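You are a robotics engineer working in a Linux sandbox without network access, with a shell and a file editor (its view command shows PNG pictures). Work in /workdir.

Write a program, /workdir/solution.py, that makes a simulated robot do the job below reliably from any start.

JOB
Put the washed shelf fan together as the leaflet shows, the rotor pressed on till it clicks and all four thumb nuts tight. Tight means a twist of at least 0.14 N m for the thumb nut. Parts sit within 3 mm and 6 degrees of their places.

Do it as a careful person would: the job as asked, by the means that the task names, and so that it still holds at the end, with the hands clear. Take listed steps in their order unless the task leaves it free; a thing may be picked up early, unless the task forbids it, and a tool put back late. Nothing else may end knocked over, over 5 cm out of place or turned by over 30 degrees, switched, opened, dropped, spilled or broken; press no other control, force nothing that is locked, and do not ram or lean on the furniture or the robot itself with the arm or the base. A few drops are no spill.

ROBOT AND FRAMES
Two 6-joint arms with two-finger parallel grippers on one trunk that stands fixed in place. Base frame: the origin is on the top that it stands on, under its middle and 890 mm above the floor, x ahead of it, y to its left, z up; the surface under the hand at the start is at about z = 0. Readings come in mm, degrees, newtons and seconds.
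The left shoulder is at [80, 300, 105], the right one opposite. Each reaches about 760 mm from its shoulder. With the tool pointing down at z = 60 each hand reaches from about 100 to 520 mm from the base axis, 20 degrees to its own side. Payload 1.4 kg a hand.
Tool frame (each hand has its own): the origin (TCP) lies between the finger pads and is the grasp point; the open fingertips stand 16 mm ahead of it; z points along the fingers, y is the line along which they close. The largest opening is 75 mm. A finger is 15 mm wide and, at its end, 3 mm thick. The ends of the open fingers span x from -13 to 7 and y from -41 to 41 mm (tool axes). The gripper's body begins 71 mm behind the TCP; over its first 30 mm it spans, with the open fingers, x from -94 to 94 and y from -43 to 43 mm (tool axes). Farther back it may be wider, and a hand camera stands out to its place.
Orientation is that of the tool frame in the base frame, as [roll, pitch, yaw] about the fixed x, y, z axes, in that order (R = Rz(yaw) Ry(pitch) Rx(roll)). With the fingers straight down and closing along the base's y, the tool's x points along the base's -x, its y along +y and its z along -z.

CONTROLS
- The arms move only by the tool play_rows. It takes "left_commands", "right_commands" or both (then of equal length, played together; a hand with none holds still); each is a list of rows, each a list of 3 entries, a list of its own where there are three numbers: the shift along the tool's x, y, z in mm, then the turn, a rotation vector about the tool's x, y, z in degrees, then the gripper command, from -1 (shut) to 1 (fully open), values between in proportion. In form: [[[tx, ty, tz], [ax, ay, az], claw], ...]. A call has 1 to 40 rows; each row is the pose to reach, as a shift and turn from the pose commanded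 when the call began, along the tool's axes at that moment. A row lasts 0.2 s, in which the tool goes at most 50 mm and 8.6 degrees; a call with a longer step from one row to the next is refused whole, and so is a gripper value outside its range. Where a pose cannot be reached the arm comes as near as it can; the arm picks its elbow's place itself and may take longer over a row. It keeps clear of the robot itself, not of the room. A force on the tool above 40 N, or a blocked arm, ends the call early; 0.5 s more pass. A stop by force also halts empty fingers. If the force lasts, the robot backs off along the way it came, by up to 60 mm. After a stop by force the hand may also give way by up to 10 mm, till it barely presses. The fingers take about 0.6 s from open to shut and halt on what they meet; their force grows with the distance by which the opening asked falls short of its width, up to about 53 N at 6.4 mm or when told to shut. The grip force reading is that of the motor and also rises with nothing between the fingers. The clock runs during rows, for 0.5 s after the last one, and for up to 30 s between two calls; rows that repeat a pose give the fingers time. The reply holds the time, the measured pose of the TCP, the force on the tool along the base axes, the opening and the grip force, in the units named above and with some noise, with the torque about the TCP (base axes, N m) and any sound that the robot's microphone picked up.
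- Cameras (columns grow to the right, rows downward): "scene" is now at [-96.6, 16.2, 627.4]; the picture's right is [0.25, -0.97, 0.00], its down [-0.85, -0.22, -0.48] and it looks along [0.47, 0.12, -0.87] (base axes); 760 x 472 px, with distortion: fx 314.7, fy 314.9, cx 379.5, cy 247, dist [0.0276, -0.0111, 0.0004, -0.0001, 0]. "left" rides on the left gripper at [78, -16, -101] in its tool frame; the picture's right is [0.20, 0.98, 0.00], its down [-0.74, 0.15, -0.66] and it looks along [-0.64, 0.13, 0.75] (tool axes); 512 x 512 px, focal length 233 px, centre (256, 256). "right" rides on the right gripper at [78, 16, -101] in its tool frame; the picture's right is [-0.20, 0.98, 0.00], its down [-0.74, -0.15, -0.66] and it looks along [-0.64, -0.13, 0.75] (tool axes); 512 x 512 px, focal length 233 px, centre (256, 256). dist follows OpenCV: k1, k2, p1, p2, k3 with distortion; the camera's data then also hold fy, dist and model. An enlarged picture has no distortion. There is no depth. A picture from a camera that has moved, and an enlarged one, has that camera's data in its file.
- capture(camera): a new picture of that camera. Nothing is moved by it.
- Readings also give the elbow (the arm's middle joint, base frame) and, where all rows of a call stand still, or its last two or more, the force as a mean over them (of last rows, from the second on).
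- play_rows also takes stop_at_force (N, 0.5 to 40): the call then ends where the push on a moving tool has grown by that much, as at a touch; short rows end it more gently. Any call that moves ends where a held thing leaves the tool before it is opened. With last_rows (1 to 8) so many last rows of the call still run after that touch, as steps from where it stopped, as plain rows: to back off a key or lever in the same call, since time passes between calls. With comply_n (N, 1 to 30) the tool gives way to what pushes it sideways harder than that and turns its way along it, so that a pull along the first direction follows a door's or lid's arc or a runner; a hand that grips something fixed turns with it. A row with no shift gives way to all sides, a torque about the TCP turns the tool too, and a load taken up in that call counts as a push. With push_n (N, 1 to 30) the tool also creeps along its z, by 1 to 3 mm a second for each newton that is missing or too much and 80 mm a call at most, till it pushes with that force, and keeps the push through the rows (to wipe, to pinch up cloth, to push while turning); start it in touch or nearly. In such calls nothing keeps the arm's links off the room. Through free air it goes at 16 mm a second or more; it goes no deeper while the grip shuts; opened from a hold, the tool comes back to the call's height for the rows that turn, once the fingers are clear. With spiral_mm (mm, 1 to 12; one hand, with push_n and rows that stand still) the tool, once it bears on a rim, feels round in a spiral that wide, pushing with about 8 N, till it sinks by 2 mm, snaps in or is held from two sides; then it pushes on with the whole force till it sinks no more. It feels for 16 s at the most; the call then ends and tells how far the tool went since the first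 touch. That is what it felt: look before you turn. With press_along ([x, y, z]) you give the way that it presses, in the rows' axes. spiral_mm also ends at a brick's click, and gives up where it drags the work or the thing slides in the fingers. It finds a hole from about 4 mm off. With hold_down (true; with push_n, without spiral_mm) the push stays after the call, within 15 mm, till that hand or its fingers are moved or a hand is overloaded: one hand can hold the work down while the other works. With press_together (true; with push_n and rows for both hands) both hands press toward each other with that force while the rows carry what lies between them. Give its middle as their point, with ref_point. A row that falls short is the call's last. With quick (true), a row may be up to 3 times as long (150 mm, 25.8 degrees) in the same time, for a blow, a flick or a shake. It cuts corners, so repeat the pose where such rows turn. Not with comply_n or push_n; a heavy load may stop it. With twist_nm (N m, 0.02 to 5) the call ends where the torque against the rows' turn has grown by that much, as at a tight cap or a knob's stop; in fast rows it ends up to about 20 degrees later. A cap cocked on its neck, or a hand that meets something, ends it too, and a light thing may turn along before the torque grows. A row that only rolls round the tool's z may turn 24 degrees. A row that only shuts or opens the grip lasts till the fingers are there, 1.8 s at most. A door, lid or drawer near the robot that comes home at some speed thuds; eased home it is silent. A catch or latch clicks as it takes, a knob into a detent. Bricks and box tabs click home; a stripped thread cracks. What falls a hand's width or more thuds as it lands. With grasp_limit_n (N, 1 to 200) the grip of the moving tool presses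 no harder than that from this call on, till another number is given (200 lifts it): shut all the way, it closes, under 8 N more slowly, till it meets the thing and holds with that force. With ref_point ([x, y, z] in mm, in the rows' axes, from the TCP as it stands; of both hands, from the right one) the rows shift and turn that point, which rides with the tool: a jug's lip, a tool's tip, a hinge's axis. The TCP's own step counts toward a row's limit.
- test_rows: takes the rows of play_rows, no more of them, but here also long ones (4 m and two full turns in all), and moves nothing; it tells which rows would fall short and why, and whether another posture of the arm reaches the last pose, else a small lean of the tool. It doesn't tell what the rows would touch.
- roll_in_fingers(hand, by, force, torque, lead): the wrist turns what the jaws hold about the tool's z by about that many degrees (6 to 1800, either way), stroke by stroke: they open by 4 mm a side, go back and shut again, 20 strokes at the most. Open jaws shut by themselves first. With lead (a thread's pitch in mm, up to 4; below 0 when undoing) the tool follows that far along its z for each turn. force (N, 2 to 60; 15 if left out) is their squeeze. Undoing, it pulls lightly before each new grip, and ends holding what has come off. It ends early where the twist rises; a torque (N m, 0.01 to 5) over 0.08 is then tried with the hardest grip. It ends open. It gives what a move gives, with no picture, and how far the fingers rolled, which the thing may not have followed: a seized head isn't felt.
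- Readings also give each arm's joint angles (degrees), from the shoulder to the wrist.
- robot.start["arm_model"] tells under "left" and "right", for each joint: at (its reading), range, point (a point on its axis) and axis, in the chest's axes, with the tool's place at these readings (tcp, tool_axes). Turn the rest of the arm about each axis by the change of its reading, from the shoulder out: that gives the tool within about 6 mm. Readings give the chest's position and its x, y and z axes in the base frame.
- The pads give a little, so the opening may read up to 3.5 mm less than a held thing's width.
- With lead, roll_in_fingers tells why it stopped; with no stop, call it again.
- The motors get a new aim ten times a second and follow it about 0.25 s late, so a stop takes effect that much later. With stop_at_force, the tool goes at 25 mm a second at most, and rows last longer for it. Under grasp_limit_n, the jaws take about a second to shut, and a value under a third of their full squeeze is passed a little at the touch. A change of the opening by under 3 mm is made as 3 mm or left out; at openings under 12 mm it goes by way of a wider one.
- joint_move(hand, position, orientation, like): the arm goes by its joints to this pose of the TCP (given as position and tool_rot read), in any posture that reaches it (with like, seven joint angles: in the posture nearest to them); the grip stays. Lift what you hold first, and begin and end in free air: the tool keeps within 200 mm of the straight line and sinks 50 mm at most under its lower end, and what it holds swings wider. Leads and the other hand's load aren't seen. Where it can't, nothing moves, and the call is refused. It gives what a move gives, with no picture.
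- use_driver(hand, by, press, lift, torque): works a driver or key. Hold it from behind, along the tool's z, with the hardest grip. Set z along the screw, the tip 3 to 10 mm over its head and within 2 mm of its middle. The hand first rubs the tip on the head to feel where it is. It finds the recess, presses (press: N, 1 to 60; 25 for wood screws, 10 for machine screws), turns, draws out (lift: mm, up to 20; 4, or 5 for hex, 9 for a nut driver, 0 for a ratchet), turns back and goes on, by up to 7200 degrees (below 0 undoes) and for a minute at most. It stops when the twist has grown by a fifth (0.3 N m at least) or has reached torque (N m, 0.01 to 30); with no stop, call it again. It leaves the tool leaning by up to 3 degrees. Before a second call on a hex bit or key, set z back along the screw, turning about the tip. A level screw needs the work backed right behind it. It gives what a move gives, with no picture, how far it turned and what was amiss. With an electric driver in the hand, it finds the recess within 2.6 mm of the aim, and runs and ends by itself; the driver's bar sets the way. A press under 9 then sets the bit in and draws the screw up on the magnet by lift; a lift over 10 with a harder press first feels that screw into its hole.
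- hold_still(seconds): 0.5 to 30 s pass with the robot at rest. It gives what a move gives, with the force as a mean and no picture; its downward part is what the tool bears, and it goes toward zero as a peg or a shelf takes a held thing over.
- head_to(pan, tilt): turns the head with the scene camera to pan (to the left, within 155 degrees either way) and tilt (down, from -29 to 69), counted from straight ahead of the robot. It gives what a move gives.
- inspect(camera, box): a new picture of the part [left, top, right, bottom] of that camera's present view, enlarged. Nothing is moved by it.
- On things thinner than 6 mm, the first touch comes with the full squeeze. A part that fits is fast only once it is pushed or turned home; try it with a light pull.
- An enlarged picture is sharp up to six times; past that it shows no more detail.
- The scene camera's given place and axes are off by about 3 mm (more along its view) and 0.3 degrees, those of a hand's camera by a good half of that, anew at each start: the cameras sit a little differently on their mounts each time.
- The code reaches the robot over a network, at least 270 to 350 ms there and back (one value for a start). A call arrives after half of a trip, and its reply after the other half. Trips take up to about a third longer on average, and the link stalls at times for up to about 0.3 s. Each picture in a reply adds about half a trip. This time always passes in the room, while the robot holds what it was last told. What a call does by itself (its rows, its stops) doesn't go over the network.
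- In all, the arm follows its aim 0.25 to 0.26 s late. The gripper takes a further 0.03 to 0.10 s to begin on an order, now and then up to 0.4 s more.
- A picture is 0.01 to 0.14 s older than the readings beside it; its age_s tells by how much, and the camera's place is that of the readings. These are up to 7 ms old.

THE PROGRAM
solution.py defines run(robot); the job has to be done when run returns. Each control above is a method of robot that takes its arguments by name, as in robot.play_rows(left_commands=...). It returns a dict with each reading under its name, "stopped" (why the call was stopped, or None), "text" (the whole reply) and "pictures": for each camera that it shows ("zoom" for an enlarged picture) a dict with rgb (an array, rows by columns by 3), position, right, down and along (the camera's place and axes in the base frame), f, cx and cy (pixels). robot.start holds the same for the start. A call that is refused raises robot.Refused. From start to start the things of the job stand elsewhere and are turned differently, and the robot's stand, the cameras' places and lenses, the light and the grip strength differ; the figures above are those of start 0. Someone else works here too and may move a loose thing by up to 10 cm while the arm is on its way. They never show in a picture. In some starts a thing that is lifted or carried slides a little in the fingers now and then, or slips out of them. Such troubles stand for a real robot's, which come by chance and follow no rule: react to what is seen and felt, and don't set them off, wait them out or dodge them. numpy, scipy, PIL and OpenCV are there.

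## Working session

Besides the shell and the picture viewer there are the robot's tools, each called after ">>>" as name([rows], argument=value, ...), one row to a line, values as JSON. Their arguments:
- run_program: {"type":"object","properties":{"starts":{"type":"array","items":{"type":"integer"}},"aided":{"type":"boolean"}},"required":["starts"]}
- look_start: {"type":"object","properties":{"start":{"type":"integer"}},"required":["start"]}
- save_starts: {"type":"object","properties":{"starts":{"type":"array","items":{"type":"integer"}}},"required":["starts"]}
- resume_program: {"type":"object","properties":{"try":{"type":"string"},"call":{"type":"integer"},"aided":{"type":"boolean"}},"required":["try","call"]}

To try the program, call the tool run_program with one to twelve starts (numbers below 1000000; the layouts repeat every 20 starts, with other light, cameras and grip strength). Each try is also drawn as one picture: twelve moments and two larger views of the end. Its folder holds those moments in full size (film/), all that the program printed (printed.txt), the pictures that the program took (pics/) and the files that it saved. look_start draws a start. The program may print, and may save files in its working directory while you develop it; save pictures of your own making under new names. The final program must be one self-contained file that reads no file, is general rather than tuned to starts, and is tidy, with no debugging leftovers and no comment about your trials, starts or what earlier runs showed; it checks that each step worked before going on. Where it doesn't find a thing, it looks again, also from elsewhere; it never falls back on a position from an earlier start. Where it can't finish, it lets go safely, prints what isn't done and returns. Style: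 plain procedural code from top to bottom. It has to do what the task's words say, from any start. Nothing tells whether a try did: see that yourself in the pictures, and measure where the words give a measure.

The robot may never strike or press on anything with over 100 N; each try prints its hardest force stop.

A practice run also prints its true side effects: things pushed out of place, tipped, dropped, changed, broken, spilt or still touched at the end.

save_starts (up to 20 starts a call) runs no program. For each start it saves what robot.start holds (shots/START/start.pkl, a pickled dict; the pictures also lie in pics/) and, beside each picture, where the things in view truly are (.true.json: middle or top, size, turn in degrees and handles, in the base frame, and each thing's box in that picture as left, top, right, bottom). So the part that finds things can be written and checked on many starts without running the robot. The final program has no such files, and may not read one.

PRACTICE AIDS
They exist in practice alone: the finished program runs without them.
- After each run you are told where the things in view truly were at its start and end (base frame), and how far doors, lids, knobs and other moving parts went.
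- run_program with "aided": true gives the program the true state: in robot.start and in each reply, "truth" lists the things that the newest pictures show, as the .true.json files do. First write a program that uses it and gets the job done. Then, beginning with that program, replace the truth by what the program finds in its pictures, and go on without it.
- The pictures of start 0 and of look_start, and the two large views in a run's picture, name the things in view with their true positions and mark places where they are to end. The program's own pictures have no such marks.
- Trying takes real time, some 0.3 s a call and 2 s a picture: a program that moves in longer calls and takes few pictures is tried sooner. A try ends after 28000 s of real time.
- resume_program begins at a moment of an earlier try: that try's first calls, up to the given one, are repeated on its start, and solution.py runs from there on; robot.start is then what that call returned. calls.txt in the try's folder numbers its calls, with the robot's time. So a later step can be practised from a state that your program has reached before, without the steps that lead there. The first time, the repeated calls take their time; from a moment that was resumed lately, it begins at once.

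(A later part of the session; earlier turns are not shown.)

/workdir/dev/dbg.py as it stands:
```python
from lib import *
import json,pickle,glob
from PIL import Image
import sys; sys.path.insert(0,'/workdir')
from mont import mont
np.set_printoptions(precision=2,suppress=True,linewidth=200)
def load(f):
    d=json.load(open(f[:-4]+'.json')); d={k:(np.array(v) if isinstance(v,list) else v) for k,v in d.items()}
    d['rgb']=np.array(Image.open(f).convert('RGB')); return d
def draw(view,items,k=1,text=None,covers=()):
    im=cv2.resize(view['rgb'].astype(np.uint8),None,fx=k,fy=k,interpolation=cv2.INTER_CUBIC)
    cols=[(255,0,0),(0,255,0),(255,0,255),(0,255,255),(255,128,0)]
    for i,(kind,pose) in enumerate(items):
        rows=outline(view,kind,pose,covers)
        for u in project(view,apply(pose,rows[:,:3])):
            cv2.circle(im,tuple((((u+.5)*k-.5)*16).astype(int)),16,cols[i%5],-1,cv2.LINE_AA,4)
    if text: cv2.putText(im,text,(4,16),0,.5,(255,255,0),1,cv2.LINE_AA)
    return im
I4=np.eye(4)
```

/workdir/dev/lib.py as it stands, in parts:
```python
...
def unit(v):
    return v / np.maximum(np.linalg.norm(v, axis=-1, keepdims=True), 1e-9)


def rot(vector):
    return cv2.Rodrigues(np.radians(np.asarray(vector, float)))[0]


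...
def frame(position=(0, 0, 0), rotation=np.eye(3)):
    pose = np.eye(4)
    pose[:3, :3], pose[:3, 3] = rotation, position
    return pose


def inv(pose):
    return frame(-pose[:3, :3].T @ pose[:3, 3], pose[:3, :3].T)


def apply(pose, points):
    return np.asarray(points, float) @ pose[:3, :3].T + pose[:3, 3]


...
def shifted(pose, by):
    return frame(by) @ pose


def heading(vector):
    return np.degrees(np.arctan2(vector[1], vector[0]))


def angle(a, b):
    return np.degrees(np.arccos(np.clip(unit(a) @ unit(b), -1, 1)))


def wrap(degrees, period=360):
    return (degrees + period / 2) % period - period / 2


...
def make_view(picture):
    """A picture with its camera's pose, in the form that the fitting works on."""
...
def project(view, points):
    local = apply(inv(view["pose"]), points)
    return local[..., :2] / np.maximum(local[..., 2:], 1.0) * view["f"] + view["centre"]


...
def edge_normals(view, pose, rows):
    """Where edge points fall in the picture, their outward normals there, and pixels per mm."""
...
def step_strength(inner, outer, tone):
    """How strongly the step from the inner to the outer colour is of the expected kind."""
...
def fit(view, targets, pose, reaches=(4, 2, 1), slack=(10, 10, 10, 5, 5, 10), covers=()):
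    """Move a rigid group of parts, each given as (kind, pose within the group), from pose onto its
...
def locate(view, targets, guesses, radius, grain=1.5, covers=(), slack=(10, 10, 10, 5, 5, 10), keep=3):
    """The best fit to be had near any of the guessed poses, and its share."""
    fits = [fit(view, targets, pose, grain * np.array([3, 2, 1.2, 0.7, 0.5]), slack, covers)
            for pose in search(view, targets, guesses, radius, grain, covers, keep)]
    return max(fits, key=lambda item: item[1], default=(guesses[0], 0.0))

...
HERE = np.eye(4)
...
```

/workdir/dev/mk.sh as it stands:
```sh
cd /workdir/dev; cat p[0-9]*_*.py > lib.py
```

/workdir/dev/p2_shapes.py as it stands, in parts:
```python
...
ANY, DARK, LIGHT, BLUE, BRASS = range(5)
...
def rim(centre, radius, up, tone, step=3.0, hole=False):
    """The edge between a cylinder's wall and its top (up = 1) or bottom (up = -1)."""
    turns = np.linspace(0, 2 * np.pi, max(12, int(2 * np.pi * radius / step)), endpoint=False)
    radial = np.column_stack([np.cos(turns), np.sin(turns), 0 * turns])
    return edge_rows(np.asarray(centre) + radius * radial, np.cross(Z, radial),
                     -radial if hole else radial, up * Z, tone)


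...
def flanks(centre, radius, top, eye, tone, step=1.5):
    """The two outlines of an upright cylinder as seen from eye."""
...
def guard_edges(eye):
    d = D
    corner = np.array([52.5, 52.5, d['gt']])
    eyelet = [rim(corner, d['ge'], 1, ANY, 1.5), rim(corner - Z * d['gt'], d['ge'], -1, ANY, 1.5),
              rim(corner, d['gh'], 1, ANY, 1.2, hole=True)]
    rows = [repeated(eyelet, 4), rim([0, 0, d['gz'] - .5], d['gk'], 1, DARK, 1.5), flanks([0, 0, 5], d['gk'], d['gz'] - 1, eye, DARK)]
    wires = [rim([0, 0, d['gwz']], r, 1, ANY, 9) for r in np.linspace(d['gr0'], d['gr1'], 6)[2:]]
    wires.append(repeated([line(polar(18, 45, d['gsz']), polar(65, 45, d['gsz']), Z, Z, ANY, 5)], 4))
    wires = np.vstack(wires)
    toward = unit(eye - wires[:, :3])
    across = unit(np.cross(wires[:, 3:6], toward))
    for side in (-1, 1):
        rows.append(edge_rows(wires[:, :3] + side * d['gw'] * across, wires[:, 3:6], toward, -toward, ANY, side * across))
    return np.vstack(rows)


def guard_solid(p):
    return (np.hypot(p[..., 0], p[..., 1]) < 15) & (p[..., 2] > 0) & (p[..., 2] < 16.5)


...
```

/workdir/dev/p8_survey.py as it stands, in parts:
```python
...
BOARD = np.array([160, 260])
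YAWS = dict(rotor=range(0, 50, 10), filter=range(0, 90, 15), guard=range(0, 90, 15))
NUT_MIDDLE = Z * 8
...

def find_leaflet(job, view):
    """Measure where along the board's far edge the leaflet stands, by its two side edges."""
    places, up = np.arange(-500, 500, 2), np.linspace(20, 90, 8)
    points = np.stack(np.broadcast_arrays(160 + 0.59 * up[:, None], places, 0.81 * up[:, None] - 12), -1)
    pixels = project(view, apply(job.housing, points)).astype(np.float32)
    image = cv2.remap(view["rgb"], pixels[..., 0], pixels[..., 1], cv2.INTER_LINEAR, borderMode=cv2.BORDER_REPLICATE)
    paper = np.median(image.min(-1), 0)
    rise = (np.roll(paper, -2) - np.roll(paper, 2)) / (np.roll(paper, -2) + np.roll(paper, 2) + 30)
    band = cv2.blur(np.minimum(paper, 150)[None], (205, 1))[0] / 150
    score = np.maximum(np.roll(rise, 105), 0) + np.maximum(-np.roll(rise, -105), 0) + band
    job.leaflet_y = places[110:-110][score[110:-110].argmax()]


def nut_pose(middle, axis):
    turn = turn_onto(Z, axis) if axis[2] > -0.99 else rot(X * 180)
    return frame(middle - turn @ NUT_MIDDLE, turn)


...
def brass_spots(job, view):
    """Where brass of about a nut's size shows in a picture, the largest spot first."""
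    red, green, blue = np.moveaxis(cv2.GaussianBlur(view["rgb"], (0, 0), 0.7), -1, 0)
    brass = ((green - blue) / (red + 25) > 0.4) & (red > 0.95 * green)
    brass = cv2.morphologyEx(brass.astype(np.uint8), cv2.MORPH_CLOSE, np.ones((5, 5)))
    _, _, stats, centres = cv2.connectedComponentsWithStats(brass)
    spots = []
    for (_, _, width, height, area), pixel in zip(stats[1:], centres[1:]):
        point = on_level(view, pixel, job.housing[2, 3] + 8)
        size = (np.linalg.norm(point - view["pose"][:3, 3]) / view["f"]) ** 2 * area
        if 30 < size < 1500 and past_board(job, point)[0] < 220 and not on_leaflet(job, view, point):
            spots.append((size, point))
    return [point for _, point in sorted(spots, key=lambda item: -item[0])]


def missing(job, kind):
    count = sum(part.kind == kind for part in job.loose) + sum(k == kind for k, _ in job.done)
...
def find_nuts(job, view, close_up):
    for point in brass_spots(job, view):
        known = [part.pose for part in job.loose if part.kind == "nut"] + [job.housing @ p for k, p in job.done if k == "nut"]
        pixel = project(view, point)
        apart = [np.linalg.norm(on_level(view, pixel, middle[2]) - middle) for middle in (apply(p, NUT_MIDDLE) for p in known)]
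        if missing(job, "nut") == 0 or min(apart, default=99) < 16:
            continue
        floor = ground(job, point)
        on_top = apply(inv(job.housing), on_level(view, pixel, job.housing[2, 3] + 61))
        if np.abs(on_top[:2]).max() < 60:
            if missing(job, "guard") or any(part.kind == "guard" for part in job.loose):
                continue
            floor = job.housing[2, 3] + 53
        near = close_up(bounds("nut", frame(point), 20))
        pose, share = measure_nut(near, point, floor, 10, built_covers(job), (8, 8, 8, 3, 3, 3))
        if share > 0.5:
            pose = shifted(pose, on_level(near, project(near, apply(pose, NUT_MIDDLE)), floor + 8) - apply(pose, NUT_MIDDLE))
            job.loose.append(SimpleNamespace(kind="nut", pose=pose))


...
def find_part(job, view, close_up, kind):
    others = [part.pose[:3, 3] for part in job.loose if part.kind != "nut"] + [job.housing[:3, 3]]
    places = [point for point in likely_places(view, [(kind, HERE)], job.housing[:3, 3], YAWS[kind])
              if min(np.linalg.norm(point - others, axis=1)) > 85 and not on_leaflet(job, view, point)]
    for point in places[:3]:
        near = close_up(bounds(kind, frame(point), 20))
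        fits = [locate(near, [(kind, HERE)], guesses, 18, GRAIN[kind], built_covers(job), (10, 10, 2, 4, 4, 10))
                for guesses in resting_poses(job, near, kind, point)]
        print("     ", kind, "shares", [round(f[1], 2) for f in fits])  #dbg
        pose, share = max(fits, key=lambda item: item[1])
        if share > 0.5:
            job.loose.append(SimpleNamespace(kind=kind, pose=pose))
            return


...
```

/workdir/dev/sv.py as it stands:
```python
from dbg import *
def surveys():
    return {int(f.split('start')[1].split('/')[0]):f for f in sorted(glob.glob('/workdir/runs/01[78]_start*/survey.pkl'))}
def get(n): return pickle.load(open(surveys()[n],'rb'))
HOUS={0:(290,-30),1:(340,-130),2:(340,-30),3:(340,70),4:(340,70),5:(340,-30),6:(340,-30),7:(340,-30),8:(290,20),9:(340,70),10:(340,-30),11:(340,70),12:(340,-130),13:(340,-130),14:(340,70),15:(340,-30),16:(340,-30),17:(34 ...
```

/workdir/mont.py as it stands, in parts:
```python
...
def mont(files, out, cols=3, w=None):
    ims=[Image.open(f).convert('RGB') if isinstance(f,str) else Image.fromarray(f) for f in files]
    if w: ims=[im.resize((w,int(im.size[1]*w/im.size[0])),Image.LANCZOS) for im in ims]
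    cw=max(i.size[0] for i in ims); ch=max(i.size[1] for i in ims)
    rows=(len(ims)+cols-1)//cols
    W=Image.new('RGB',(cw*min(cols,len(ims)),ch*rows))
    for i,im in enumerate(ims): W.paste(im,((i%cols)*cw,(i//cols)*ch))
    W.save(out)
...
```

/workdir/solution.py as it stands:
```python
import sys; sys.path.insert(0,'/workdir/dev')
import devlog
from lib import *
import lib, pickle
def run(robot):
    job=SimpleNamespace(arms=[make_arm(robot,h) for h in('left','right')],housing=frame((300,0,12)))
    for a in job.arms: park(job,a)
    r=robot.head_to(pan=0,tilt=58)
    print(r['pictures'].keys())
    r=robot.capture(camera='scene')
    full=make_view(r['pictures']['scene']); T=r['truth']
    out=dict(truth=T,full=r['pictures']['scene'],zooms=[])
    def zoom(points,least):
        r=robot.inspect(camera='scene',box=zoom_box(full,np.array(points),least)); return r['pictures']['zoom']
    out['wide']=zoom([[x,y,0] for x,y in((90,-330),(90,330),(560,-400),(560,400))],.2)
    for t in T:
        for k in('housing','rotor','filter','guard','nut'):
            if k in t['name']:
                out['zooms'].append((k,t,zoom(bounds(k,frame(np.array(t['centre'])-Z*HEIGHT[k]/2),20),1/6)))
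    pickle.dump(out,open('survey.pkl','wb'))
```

View /tmp/n.png

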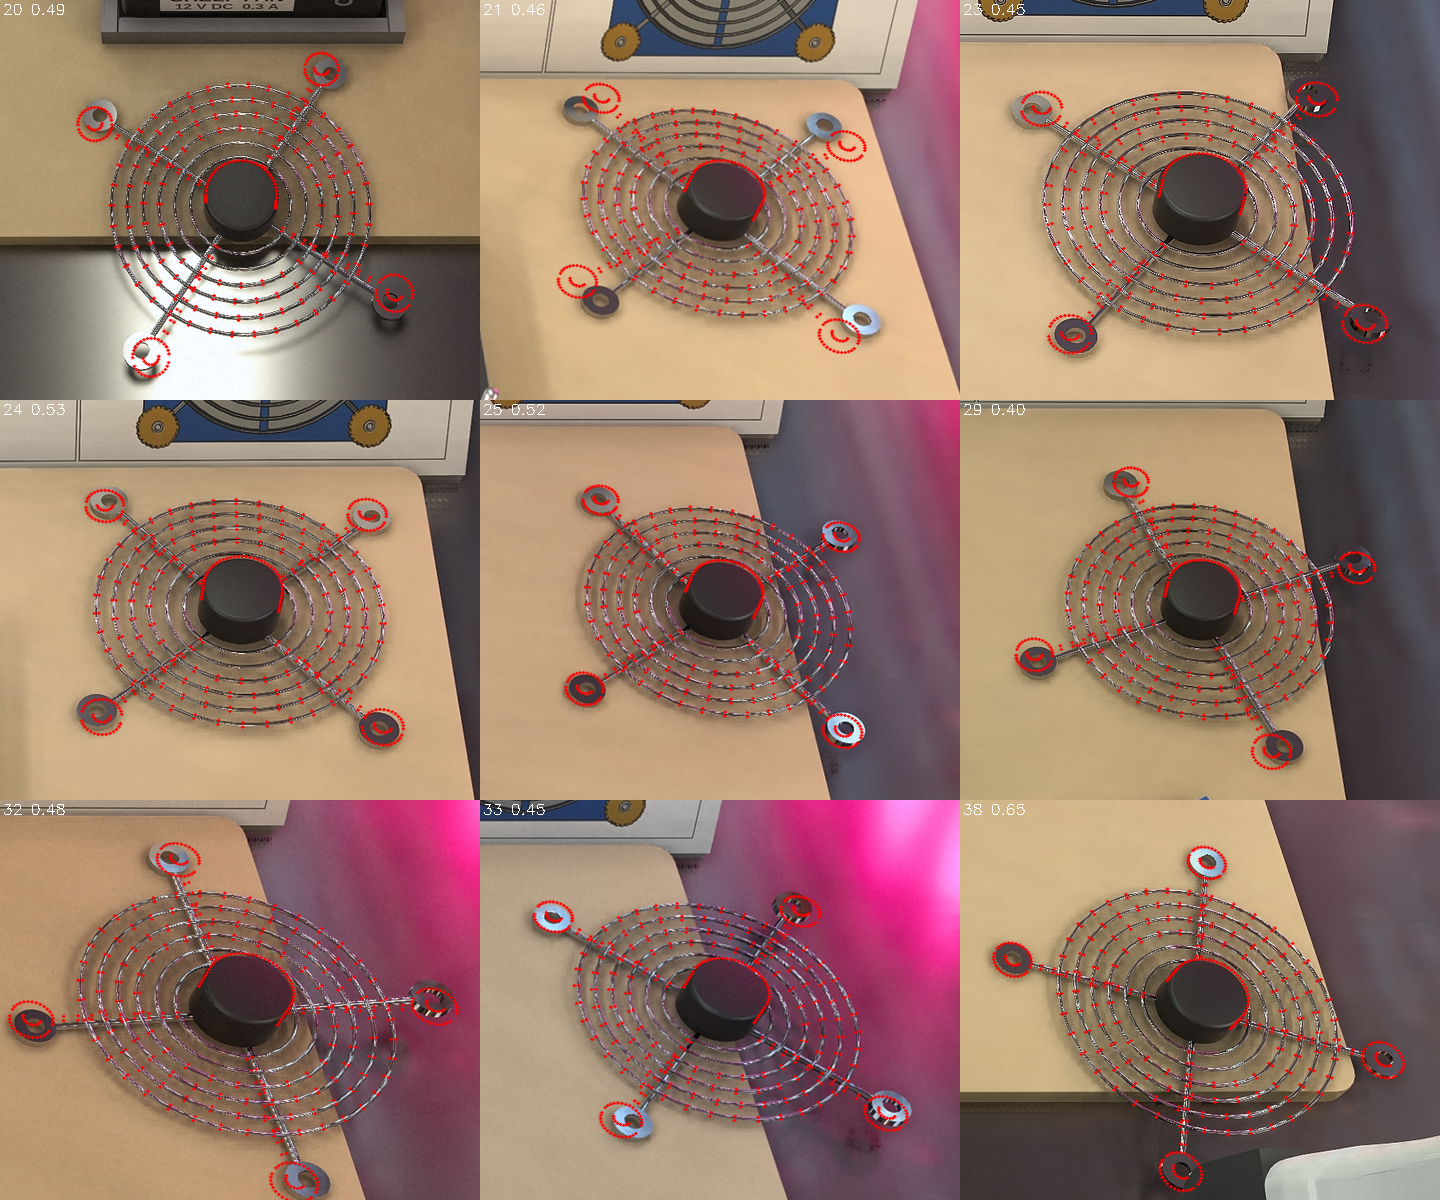

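```bash
cd /workdir/dev; python - <<'E'
s=open('p2_shapes.py').read()
s=s.replace("flanks([0, 0, 5], d['gk'], d['gz'] - 1, eye, DARK)]","rim([0, 0, d['gb']], d['gk'], -1, DARK, 1.5),\n            flanks([0, 0, 5], d['gk'], d['gz'] - 1, eye, DARK)]")
s=s.replace("gk=15.,","gk=15., gb=2.5,")
open('p2_shapes.py','w').write(s)
E
sh mk.sh; cat > t15.py <<'E'
from sv import *
import collections,time
acc=collections.defaultdict(list)
for n in surveys():
    s=get(n); k,t,p=[z for z in s['zooms'] if z[0]=='guard'][0]; v=make_view(p); c=np.array(t['centre'])*[1,1,0]+Z*12
    t0=time.time()
    pose,sh=locate(v,[('guard',HERE)],[frame(c,rot(Z*a)) for a in range(0,90,2)],18,1.2,(),(10,10,2,4,4,10))
    print(n,round(sh,2),pose[:3,3]-c,round(wrap(heading(pose[:3,0])-t['yaw'],90),1),round(angle(pose[:3,2],Z),1),round(time.time()-t0,1))
    pose,_=fit(v,[('guard',HERE)],pose,(.8,.7),(2,2,.01,1,1,1))
    rows,gaps,w=v['last']; g=np.take_along_axis(gaps,w.argmax(1)[:,None],1)[:,0]; ok=w.max(1)>.1
    def name(r):
        e=np.hypot(*(np.abs(r[:2])-52.5)); R=np.hypot(*r[:2])
        if e<8: return ('eye',round(e,1),round(r[2],1))
        if R<16: return ('knob',round(r[2],1) if abs(r[5])<.5 else 'flank')
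        if abs(unit(r[:2])@r[3:5])>.9: return ('spoke',)
        return ('wire',round(R/6.8),int(np.sign(r[:2]@r[6:8])))
    key=[name(r) for r in rows]
    for kk in set(key):
        m=np.array([a==kk for a in key])
        if (m&ok).sum()>3: acc[kk].append((np.median(g[m&ok]),(m&ok).sum()/m.sum()))
for kk in sorted(acc,key=str): a=np.array(acc[kk]); print(tuple(map(str,kk)),len(a),np.round([np.median(a[:,0]),np.std(a[:,0]),a[:,1].mean()],2))
E
python t15.py
```

```text
20 0.68 [-2.71  5.02  3.02] 0.2 2.1 0.3
21 0.7 [-2.05 -1.76 -0.85] -0.2 0.0 0.3
22 0.61 [ 5.26 -1.97  2.46] 0.1 1.0 0.3
23 0.55 [5.33 0.37 0.28] 0.1 1.5 0.3
24 0.68 [-1.55  1.84  1.26] 0.3 0.4 0.3
25 0.65 [-3.94  8.23  0.57] 0.6 0.3 0.4
26 0.68 [-2.31  6.14  1.87] 0.2 0.3 0.4
27 0.61 [ 6.86 -2.87  2.85] 0.6 1.3 0.3
28 0.67 [-0.93  2.73  2.44] 0.1 0.3 0.4
29 0.56 [ 0.82 -4.59  2.11] -0.1 1.0 0.4
30 0.69 [2.85 1.62 2.16] 0.2 0.2 0.3
31 0.56 [ 6.47 -3.31  1.08] 0.2 1.3 0.4
32 0.66 [-0.03 -0.55  1.16] -0.6 0.3 0.4
33 0.6 [ 2.46  0.52 -0.32] 0.2 1.2 0.4
34 0.66 [-2.2  -0.49  1.3 ] -0.1 0.3 0.4
35 0.61 [-3.52 -1.21  1.16] -0.3 0.3 0.4
36 0.69 [-0.31  1.8  -1.87] 0.1 0.1 0.4
37 0.67 [2.45 1.75 2.58] 0.1 0.3 0.4
38 0.62 [3.95 0.43 0.59] -0.1 0.4 0.4
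39 0.68 [ 2.51  5.19 -1.2 ] 0.3 0.3 0.3
('eye', '3.2', '2.0') 20 [0.07 0.04 0.86]
('eye', '3.3', '2.0') 20 [0.05 0.04 0.81]
('eye', '7.5', '0.0') 16 [0.03 0.07 0.18]
('eye', '7.5', '2.0') 20 [0.03 0.02 0.86]
('knob', 'flank') 1 [0.22 0.   0.43]
('knob', '16.5') 20 [-0.01  0.05  0.3 ]
('knob', '2.5') 1 [-0.03  0.    0.17]
('spoke',) 20 [-0.    0.04  0.48]
('wire', '5', '-1') 20 [-0.09  0.04  0.51]
('wire', '5', '1') 20 [-0.04  0.05  0.64]
('wire', '6', '-1') 20 [-0.07  0.03  0.51]
('wire', '6', '1') 20 [-0.04  0.03  0.66]
('wire', '7', '-1') 20 [-0.07  0.03  0.48]
('wire', '7', '1') 20 [-0.05  0.04  0.67]
('wire', '8', '-1') 20 [-0.07  0.03  0.51]
('wire', '8', '1') 20 [-0.07  0.06  0.57]
```

```bash
cd /workdir/dev; sed -i 's/gk=15., gb=2.5,/gk=15.9, gb=2.5,/; s/gw=.8,/gw=.74,/' p2_shapes.py; sh mk.sh; python t15.py | cut -c1-60 | awk 'NR<=20{printf "%s ",$2} NR>20'
```

```text
0.75 0.72 0.67 0.56 0.71 0.69 0.73 0.62 0.71 0.62 0.73 0.56 0.67 0.62 0.71 0.68 0.73 0.72 0.67 0.73 ('eye', '3.2', '2.0') 20 [0.06 0.03 0.88]
('eye', '3.3', '2.0') 20 [0.05 0.04 0.82]
('eye', '7.5', '0.0') 16 [0.02 0.09 0.16]
('eye', '7.5', '2.0') 20 [0.03 0.02 0.86]
('knob', 'flank') 19 [-0.11  0.05  0.74]
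('knob', '16.5') 16 [0.04 0.07 0.2 ]
('knob', '2.5') 20 [0.05 0.07 0.24]
('spoke',) 20 [-0.01  0.04  0.51]
('wire', '5', '-1') 20 [-0.06  0.03  0.58]
('wire', '5', '1') 20 [-0.01  0.04  0.67]
('wire', '6', '-1') 20 [-0.06  0.03  0.55]
('wire', '6', '1') 20 [-0.01  0.02  0.69]
('wire', '7', '-1') 20 [-0.07  0.04  0.58]
('wire', '7', '1') 20 [-0.03  0.02  0.68]
('wire', '8', '-1') 20 [-0.04  0.03  0.57]
('wire', '8', '1') 20 [-0.05  0.04  0.63]
```

```bash
cd /workdir/dev; sed -i 's/gk=15.9, gb=2.5,/gk=15.8, gb=2.5,/' p2_shapes.py; sh mk.sh; cat > t16.py <<'E'
from sv import *
P=[]
for n in list(surveys())[::2]:
    s=get(n); k,t,p=[z for z in s['zooms'] if z[0]=='guard'][0]; v=make_view(p); c=np.array(t['centre'])*[1,1,0]+Z*12
    pose,sh=locate(v,[('guard',HERE)],[frame(c,rot(Z*a)) for a in range(0,90,2)],18,1.2,(),(10,10,2,4,4,10)); P.append((v,pose))
for up,zs in ((1,np.arange(13,18,.5)),(-1,np.arange(-1,6,.5))):
  for z in zs:
    st=[]
    for v,pose in P:
        rows=rim([0,0,z],15.8,up,DARK,1.5); eye=apply(inv(pose),v['pose'][:3,3]); rows=rows[(rows[:,9:12]@unit(eye*[1,1,0]))*up<-.5]
        px,nn,sc=edge_normals(v,pose,rows); f=lambda d:cv2.remap(v['rgb'],*np.moveaxis((px+nn*d)[None].astype(np.float32),-1,0),cv2.INTER_LINEAR)[0]
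        st.append(step_strength(f(-.7),f(.7),rows[:,15]).mean())
    print(up,z,np.mean(st).round(3))
E
python t16.py | tr '\n' ';'
```

```text
1 13.0 0.057;1 13.5 0.236;1 14.0 0.414;1 14.5 0.278;1 15.0 0.101;1 15.5 0.056;1 16.0 0.057;1 16.5 0.086;1 17.0 0.089;1 17.5 0.101;-1 -1.0 0.058;-1 -0.5 0.044;-1 0.0 0.076;-1 0.5 0.24;-1 1.0 0.429;-1 1.5 0.323;-1 2.0 0.133;-1 2.5 0.054;-1 3.0 0.031;-1 3.5 0.022;-1 4.0 0.02;-1 4.5 0.015;-1 5.0 0.013;-1 5.5 0.016;
```

```bash
cd /workdir/dev; python - <<'E'
s=open('p2_shapes.py').read()
s=s.replace("gk=15.8, gb=2.5, gz=17.,","gk=15.8, gb=1.05, gz=14.55,").replace("flanks([0, 0, 5], d['gk'], d['gz'] - 1, eye, DARK)","flanks([0, 0, 2], d['gk'], 13, eye, DARK)")
s=s.replace("< 15) & (p[..., 2] > 0) & (p[..., 2] < 16.5)","< 15.5) & (p[..., 2] > 1) & (p[..., 2] < 14)").replace("gh=3.25","gh=3.2")
s=s.replace("rim(corner - Z * d['gt'], d['ge'], -1, ANY, 1.5),\n              rim(corner, d['gh']","rim(corner, d['gh']")
open('p2_shapes.py','w').write(s)
s=open('p8_survey.py').read()
a=s.index('def find_leaflet'); b=s.index('def nut_pose')
s=s[:a]+'''def find_leaflet(job, view):
    """Measure where along the board's far edge the leaflet stands, by its printed lines."""
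    places, up = np.arange(-520, 520), np.arange(15, 75)[:, None]
    points = np.stack(np.broadcast_arrays(160 + 0.59 * up, places, 0.81 * up - 12), -1)
    pixels = project(view, apply(job.housing, points)).astype(np.float32)
    grey = cv2.remap(view["rgb"].mean(-1), pixels[..., 0], pixels[..., 1], cv2.INTER_LINEAR, borderMode=cv2.BORDER_REPLICATE)
    lines = cv2.morphologyEx(grey, cv2.MORPH_BLACKHAT, np.ones((7, 7))) > 0.2 * grey + 12
    printed = np.minimum(lines.sum(0), 1.0) - 0.4
    job.leaflet_y = places[np.convolve(printed, np.ones(405), "same").argmax()]


'''+s[b:]
s=s.replace('''        fits = [locate(near, [(kind, HERE)], guesses, 18,''','''        fits = [locate(near, [(kind, HERE)], guesses, 18,''')
s=s.replace('''YAWS = dict(rotor=range(0, 50, 10), filter=range(0, 90, 15), guard=range(0, 90, 15))''','''YAWS = dict(rotor=range(0, 52, 4), filter=range(0, 90, 5), guard=range(0, 90, 2))''')
s=s.replace("job.housing[:3, 3], YAWS[kind])\n","job.housing[:3, 3], YAWS[kind][::len(YAWS[kind]) // 6])\n")
open('p8_survey.py','w').write(s)
E
sh mk.sh; python t15.py | cut -c1-60 | awk 'NR<=20{printf "%s ",$2} NR>20&&/knob/'; python t11.py > /tmp/o.txt; grep -B0 "^[0-9]\|<<<\|missing \['\|no zoom" /tmp/o.txt | tr '\n' ' '; grep leaflet /tmp/o.txt | tr '\n' ' '; grep "shares" /tmp/o.txt | grep -v nut | awk '{$2="";print}' | sort | tr '\n' ' '
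```

```text
0.79 0.86 0.79 0.61 0.86 0.84 0.88 0.76 0.84 0.78 0.86 0.66 0.82 0.76 0.85 0.83 0.86 0.86 0.79 0.87 ('knob', 'flank') 20 [-0.05  0.05  0.8 ]
('knob', '1.0') 20 [0.   0.04 0.9 ]
('knob', '14.0') 20 [-0.04  0.06  0.86]
20 -- 21 -- 22       no zoom at [345.23 -32.86  44.  ] -- 23 --       no zoom at [288.07 391.94  20.5 ] -- 24 -- 25       no zoom at [336.06 -22.6   44.  ] -- 26       no zoom at [339.17 -25.15  44.  ] -- 27       no zoom at [345.33 -32.83  44.  ] -- 28       no zoom at [286.11  24.25  44.  ] -- 29 -- 30       no zoom at [345.31 -30.31  44.  ] -- 31 -- 32 -- 33 --   missing ['nut'] 6.0 34 -- 35       no zoom at [336.05 -32.64  44.  ] --   missing ['nut'] 6.6 36       no zoom at [336.04 -30.13  44.  ] --   missing ['nut'] 6.4 37       no zoom at [345.28 -30.32  44.  ] --   missing ['nut'] 6.3 38 -- 39       no zoom at [342.18 -27.74  44.  ]   leaflet -59   leaflet -81   leaflet -70   leaflet -58   leaflet -58   leaflet -60   leaflet -78   leaflet -69   leaflet -69   leaflet -60   leaflet -70   leaflet -59   leaflet -71   leaflet -72   leaflet -58   leaflet -70   leaflet -71   leaflet -70   leaflet -80   leaflet -72 filter  [0.61, 0.65] filter  [0.76, 0.71] filter  [0.76, 0.81] filter  [0.77, 0.82] filter  [0.81] filter  [0.83, 0.83] filter  [0.84, 0.8] filter  [0.86, 0.46] filter  [0.86] filter  [0.86] filter  [0.87, 0.77] filter  [0.87] filter  [0.9, 0.51] filter  [0.91] filter  [0.93] filter  [0.93] filter  [0.95] filter  [0.96] filter  [0.98] filter  [0.9] guard  [0.12, 0.14] guard  [0.61] guard  [0.64] guard  [0.75, 0.38] guard  [0.76] guard  [0.78] guard  [0.79, 0.7] guard  [0.79] guard  [0.82] guard  [0.83] guard  [0.84] guard  [0.84] guard  [0.85] guard  [0.86] guard  [0.86] guard  [0.86] guard  [0.86] guard  [0.87] guard  [0.87] guard  [0.88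] guard  [0.8] rotor  [0.38, 0.96] rotor  [0.67] rotor  [0.72, 0.53] rotor  [0.9, 0.91] rotor  [0.91] rotor  [0.92] rotor  [0.93, 0.83] rotor  [0.93] rotor  [0.94] rotor  [0.95, 0.86] rotor  [0.95, 0.94] rotor  [0.95] rotor  [0.96, 0.96] rotor  [0.96] rotor  [0.96] rotor  [0.96] rotor  [0.96] rotor  [0.96] rotor  [0.98, 0.93] rotor  [0.98] 
```

```bash
cd /workdir/dev; cat > t17.py <<'E'
from sv import *
ims=[]
for n in (33,35,36,37,27,31):
    s=get(n); v=make_view(s['wide'])
    red, green, blue = np.moveaxis(cv2.GaussianBlur(v["rgb"], (0, 0), 0.7), -1, 0)
    m=(green-blue)/(red+25)
    im=np.hstack([s['wide']['rgb'][:420,60:700],cv2.applyColorMap((m.clip(0,.8)/.8*255).astype(np.uint8),cv2.COLORMAP_JET)[:420,60:700,::-1]])
    ims.append(im)
    print(n,np.median(m[200:300,200:300]),[round(float(m[int(u[1])-14:int(u[1])+14,int(u[0])-14:int(u[0])+14].max()),2) for u in [project(v,np.array(t['centre'])) for t in s['truth'] if 'nut' in t['name']]])
mont(ims[:4],'/tmp/n.png',1,1100)
E
python t17.py
```

```text
33 -0.027618703 [0.48, 0.46, 0.47, 0.5]
35 0.16799656 [0.45, 0.39, 0.48, 0.51]
36 0.109749556 [0.44, 0.49, 0.47, 0.44]
37 0.21262726 [0.51, 0.5, 0.52, 0.43]
27 0.22518703 [0.49, 0.45, 0.5, 0.5]
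31 0.113762066 [0.52, 0.5, 0.48, 0.5]
```

View /tmp/n.png

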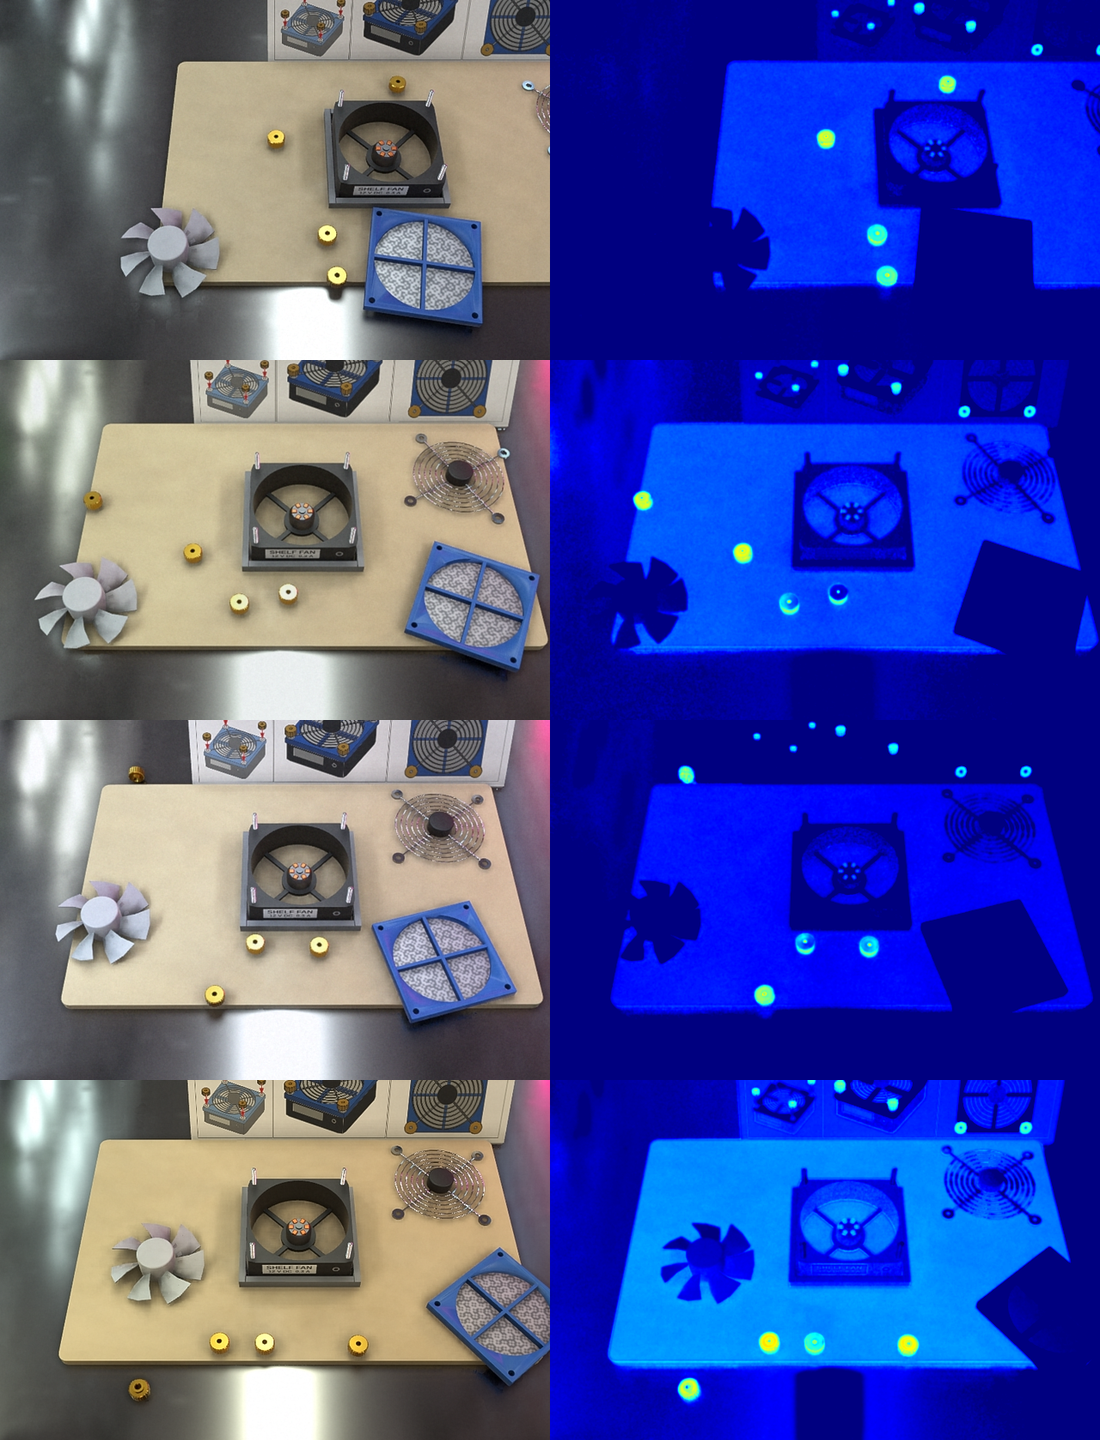

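```bash
cd /workdir/dev; python - <<'E'
s=open('p8_survey.py').read()
s=s.replace('''    brass = ((green - blue) / (red + 25) > 0.4) & (red > 0.95 * green)
    brass = cv2.morphologyEx(brass.astype(np.uint8), cv2.MORPH_CLOSE, np.ones((5, 5)))
''','''    yellow = (green - blue) / (red + 25)
    brass = (yellow > max(0.12, np.percentile(yellow, 90)) + 0.08) & (red > 0.95 * green)
    brass = cv2.morphologyEx(brass.astype(np.uint8), cv2.MORPH_CLOSE, np.ones((7, 7)))
''')
s=s.replace("key=lambda item: -item[0])]\n\n\ndef missing","key=lambda item: -item[0])[:9]]\n\n\ndef missing")
s=s.replace("        if share > 0.5:\n            pose = shifted(pose, on_level","        if share > 0.6:\n            pose = shifted(pose, on_level")
open('p8_survey.py','w').write(s)
E
sh mk.sh; python t11.py > /tmp/o.txt; grep -B0 "^[0-9]\|<<<\|missing \['\|no zoom" /tmp/o.txt | grep -v "44.  \]" | tr '\n' ' '; grep -c "nut shares" /tmp/o.txt;  grep "^   [rfg]" /tmp/o.txt | awk '{print $1,$(NF-1),$NF}' | sort | uniq -c | tr '\n' ';'
```

```text
20 -- 21 -- 22 -- 23 --       no zoom at [288.07 391.94  20.5 ] -- 24 -- 25 -- 26 -- 27 -- 28 -- 29 -- 30 -- 31 -- 32 -- 33 -- 34 -- 35 --       no zoom at [ 510.71 -272.15   27.5 ] --       no zoom at [ 510.42 -185.07   27.5 ] -- 36 -- 37 -- 38 -- 39 82
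     14 filter 0 0;      2 filter 1 0;      1 filter 10 10;      1 filter 11 9;      1 filter 14 10;      1 filter 2 0;     13 guard 0 0;      5 guard 1 0;      1 guard 1 1;      1 guard 2 1;     12 rotor 0 0;      4 rotor 1 0;      3 rotor 14 14;      1 rotor 16 16;
```

```bash
cd /workdir/runs; ls 01[0-3]*/ | head -40; cat 010_start0/solution.py | head -50; grep -n "^-\?[0-9]\+ \[" 014_start0/printed.txt | head -12 | cut -c1-160
```

```text
010_start0/:
calls.txt
film
film.png
log.pkl
pics
printed.txt
solution.py

010_start3/:
calls.txt
film
film.png
log.pkl
pics
printed.txt
solution.py

011_start0/:
calls.txt
film
film.png
log.pkl
pics
printed.txt
solution.py

012_start0/:
calls.txt
film
film.png
pics
printed.txt
solution.py

013_start0/:
calls.txt
ck_filter.pkl
ck_rotor.pkl
film
import sys; sys.path.insert(0,'/workdir/dev')
import devlog
from lib import *
import lib, pickle
def run(robot):
    robot=devlog.Spy(robot)
    job=SimpleNamespace(arms=[make_arm(robot,h) for h in('left','right')],built=[('housing',HERE)],leaflet_y=-70,loose=[],covers=[])
    log=[]
    rng=np.random.default_rng(1)
    for a in job.arms[::-1]:
        sgn=1 if a.hand=='left' else -1
        def go(q,tag,n=2):
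            r=play(a,[q]*n)
            log.append((a.hand,tag,a.q+a.lag,a.q.copy(),a.force,np.array(r[a.hand+'_wrist_torque']),r['stopped']))
        for P in ((330,sgn*60,110),(430,sgn*180,90)):
            goal=frame(P,down(heading(np.array(P)-a.points[0]),0))
            follow(a,straight(a,tool(a),goal,a.q,30),free=False)
            q=a.q+a.lag; go(q,'start')
            for k in range(28):
                q=q+rng.choice([-1,1],6)*rng.uniform(.1,1.2,6)-.15*(q-solve(a,goal,q)[0][0])
                go(q,'rand',2 if k%2 else 1)
                if k%7==3: go(q,'wait',5)
            for s in(1,-1):
                for k in range(8):
                    q=q+s*.22; go(q,'ramp',1)
        follow(a,straight(a,tool(a),frame((400,sgn*296,130),down(0,10)),a.q,30),free=False)
    pickle.dump(log,open('log.pkl','wb'))
34:6 [-0.35  0.42  6.2   0.12  0.   -0.21] [-1.1 -0.3  1. ] 40.5
35:0 [-0.42  0.12  1.2   0.03  0.2  -0.18] [ 0.3 -0.5  2. ] 40.5
36:-8 [-0.12  0.47  0.7   0.13  0.1  -0.2 ] [1.7 2.  8.6] 40.5
37:-16 [ 0.43  0.37  0.1   0.12 -0.3  -0.21] [ 1.7  1.2 11.7] 40.5
38:-22 [ 0.97  0.42 -0.28  0.2  -1.3  -0.15] [-0.2  0.7 14. ] 40.5
39:-28 [ 1.17  0.27 -0.37  0.19 -1.8  -0.2 ] [-0.1 -0.9 18.1] 40.5
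40:-34 [ 1.34  0.5  -0.76  0.29 -2.2  -0.16] [-1.7 -3.2 19.1] 40.5
42:-40 [ 1.1   0.38 -2.25  0.28 -2.5  -0.16] [-1.9 -2.9 22.3] 40.5
67:8 [ 1.14 -0.8   6.49 -0.2  -0.27 -0.21] [-1.1 -2.5 -0.7] 2.9
68:-3 [ 0.93 -0.18 -0.18 -0.   -0.17 -0.08] [-0.4  0.7  3.3] 2.9
94:-3 [-0.45  0.41 -0.54  0.13 -0.01 -0.07] [-0.8 -0.6  2.6] 29.5
130:5 [ 1.11 -1.35  7.9  -0.24 -0.24  0.09] [-0.1 -0.7  1.8] 18.7
```

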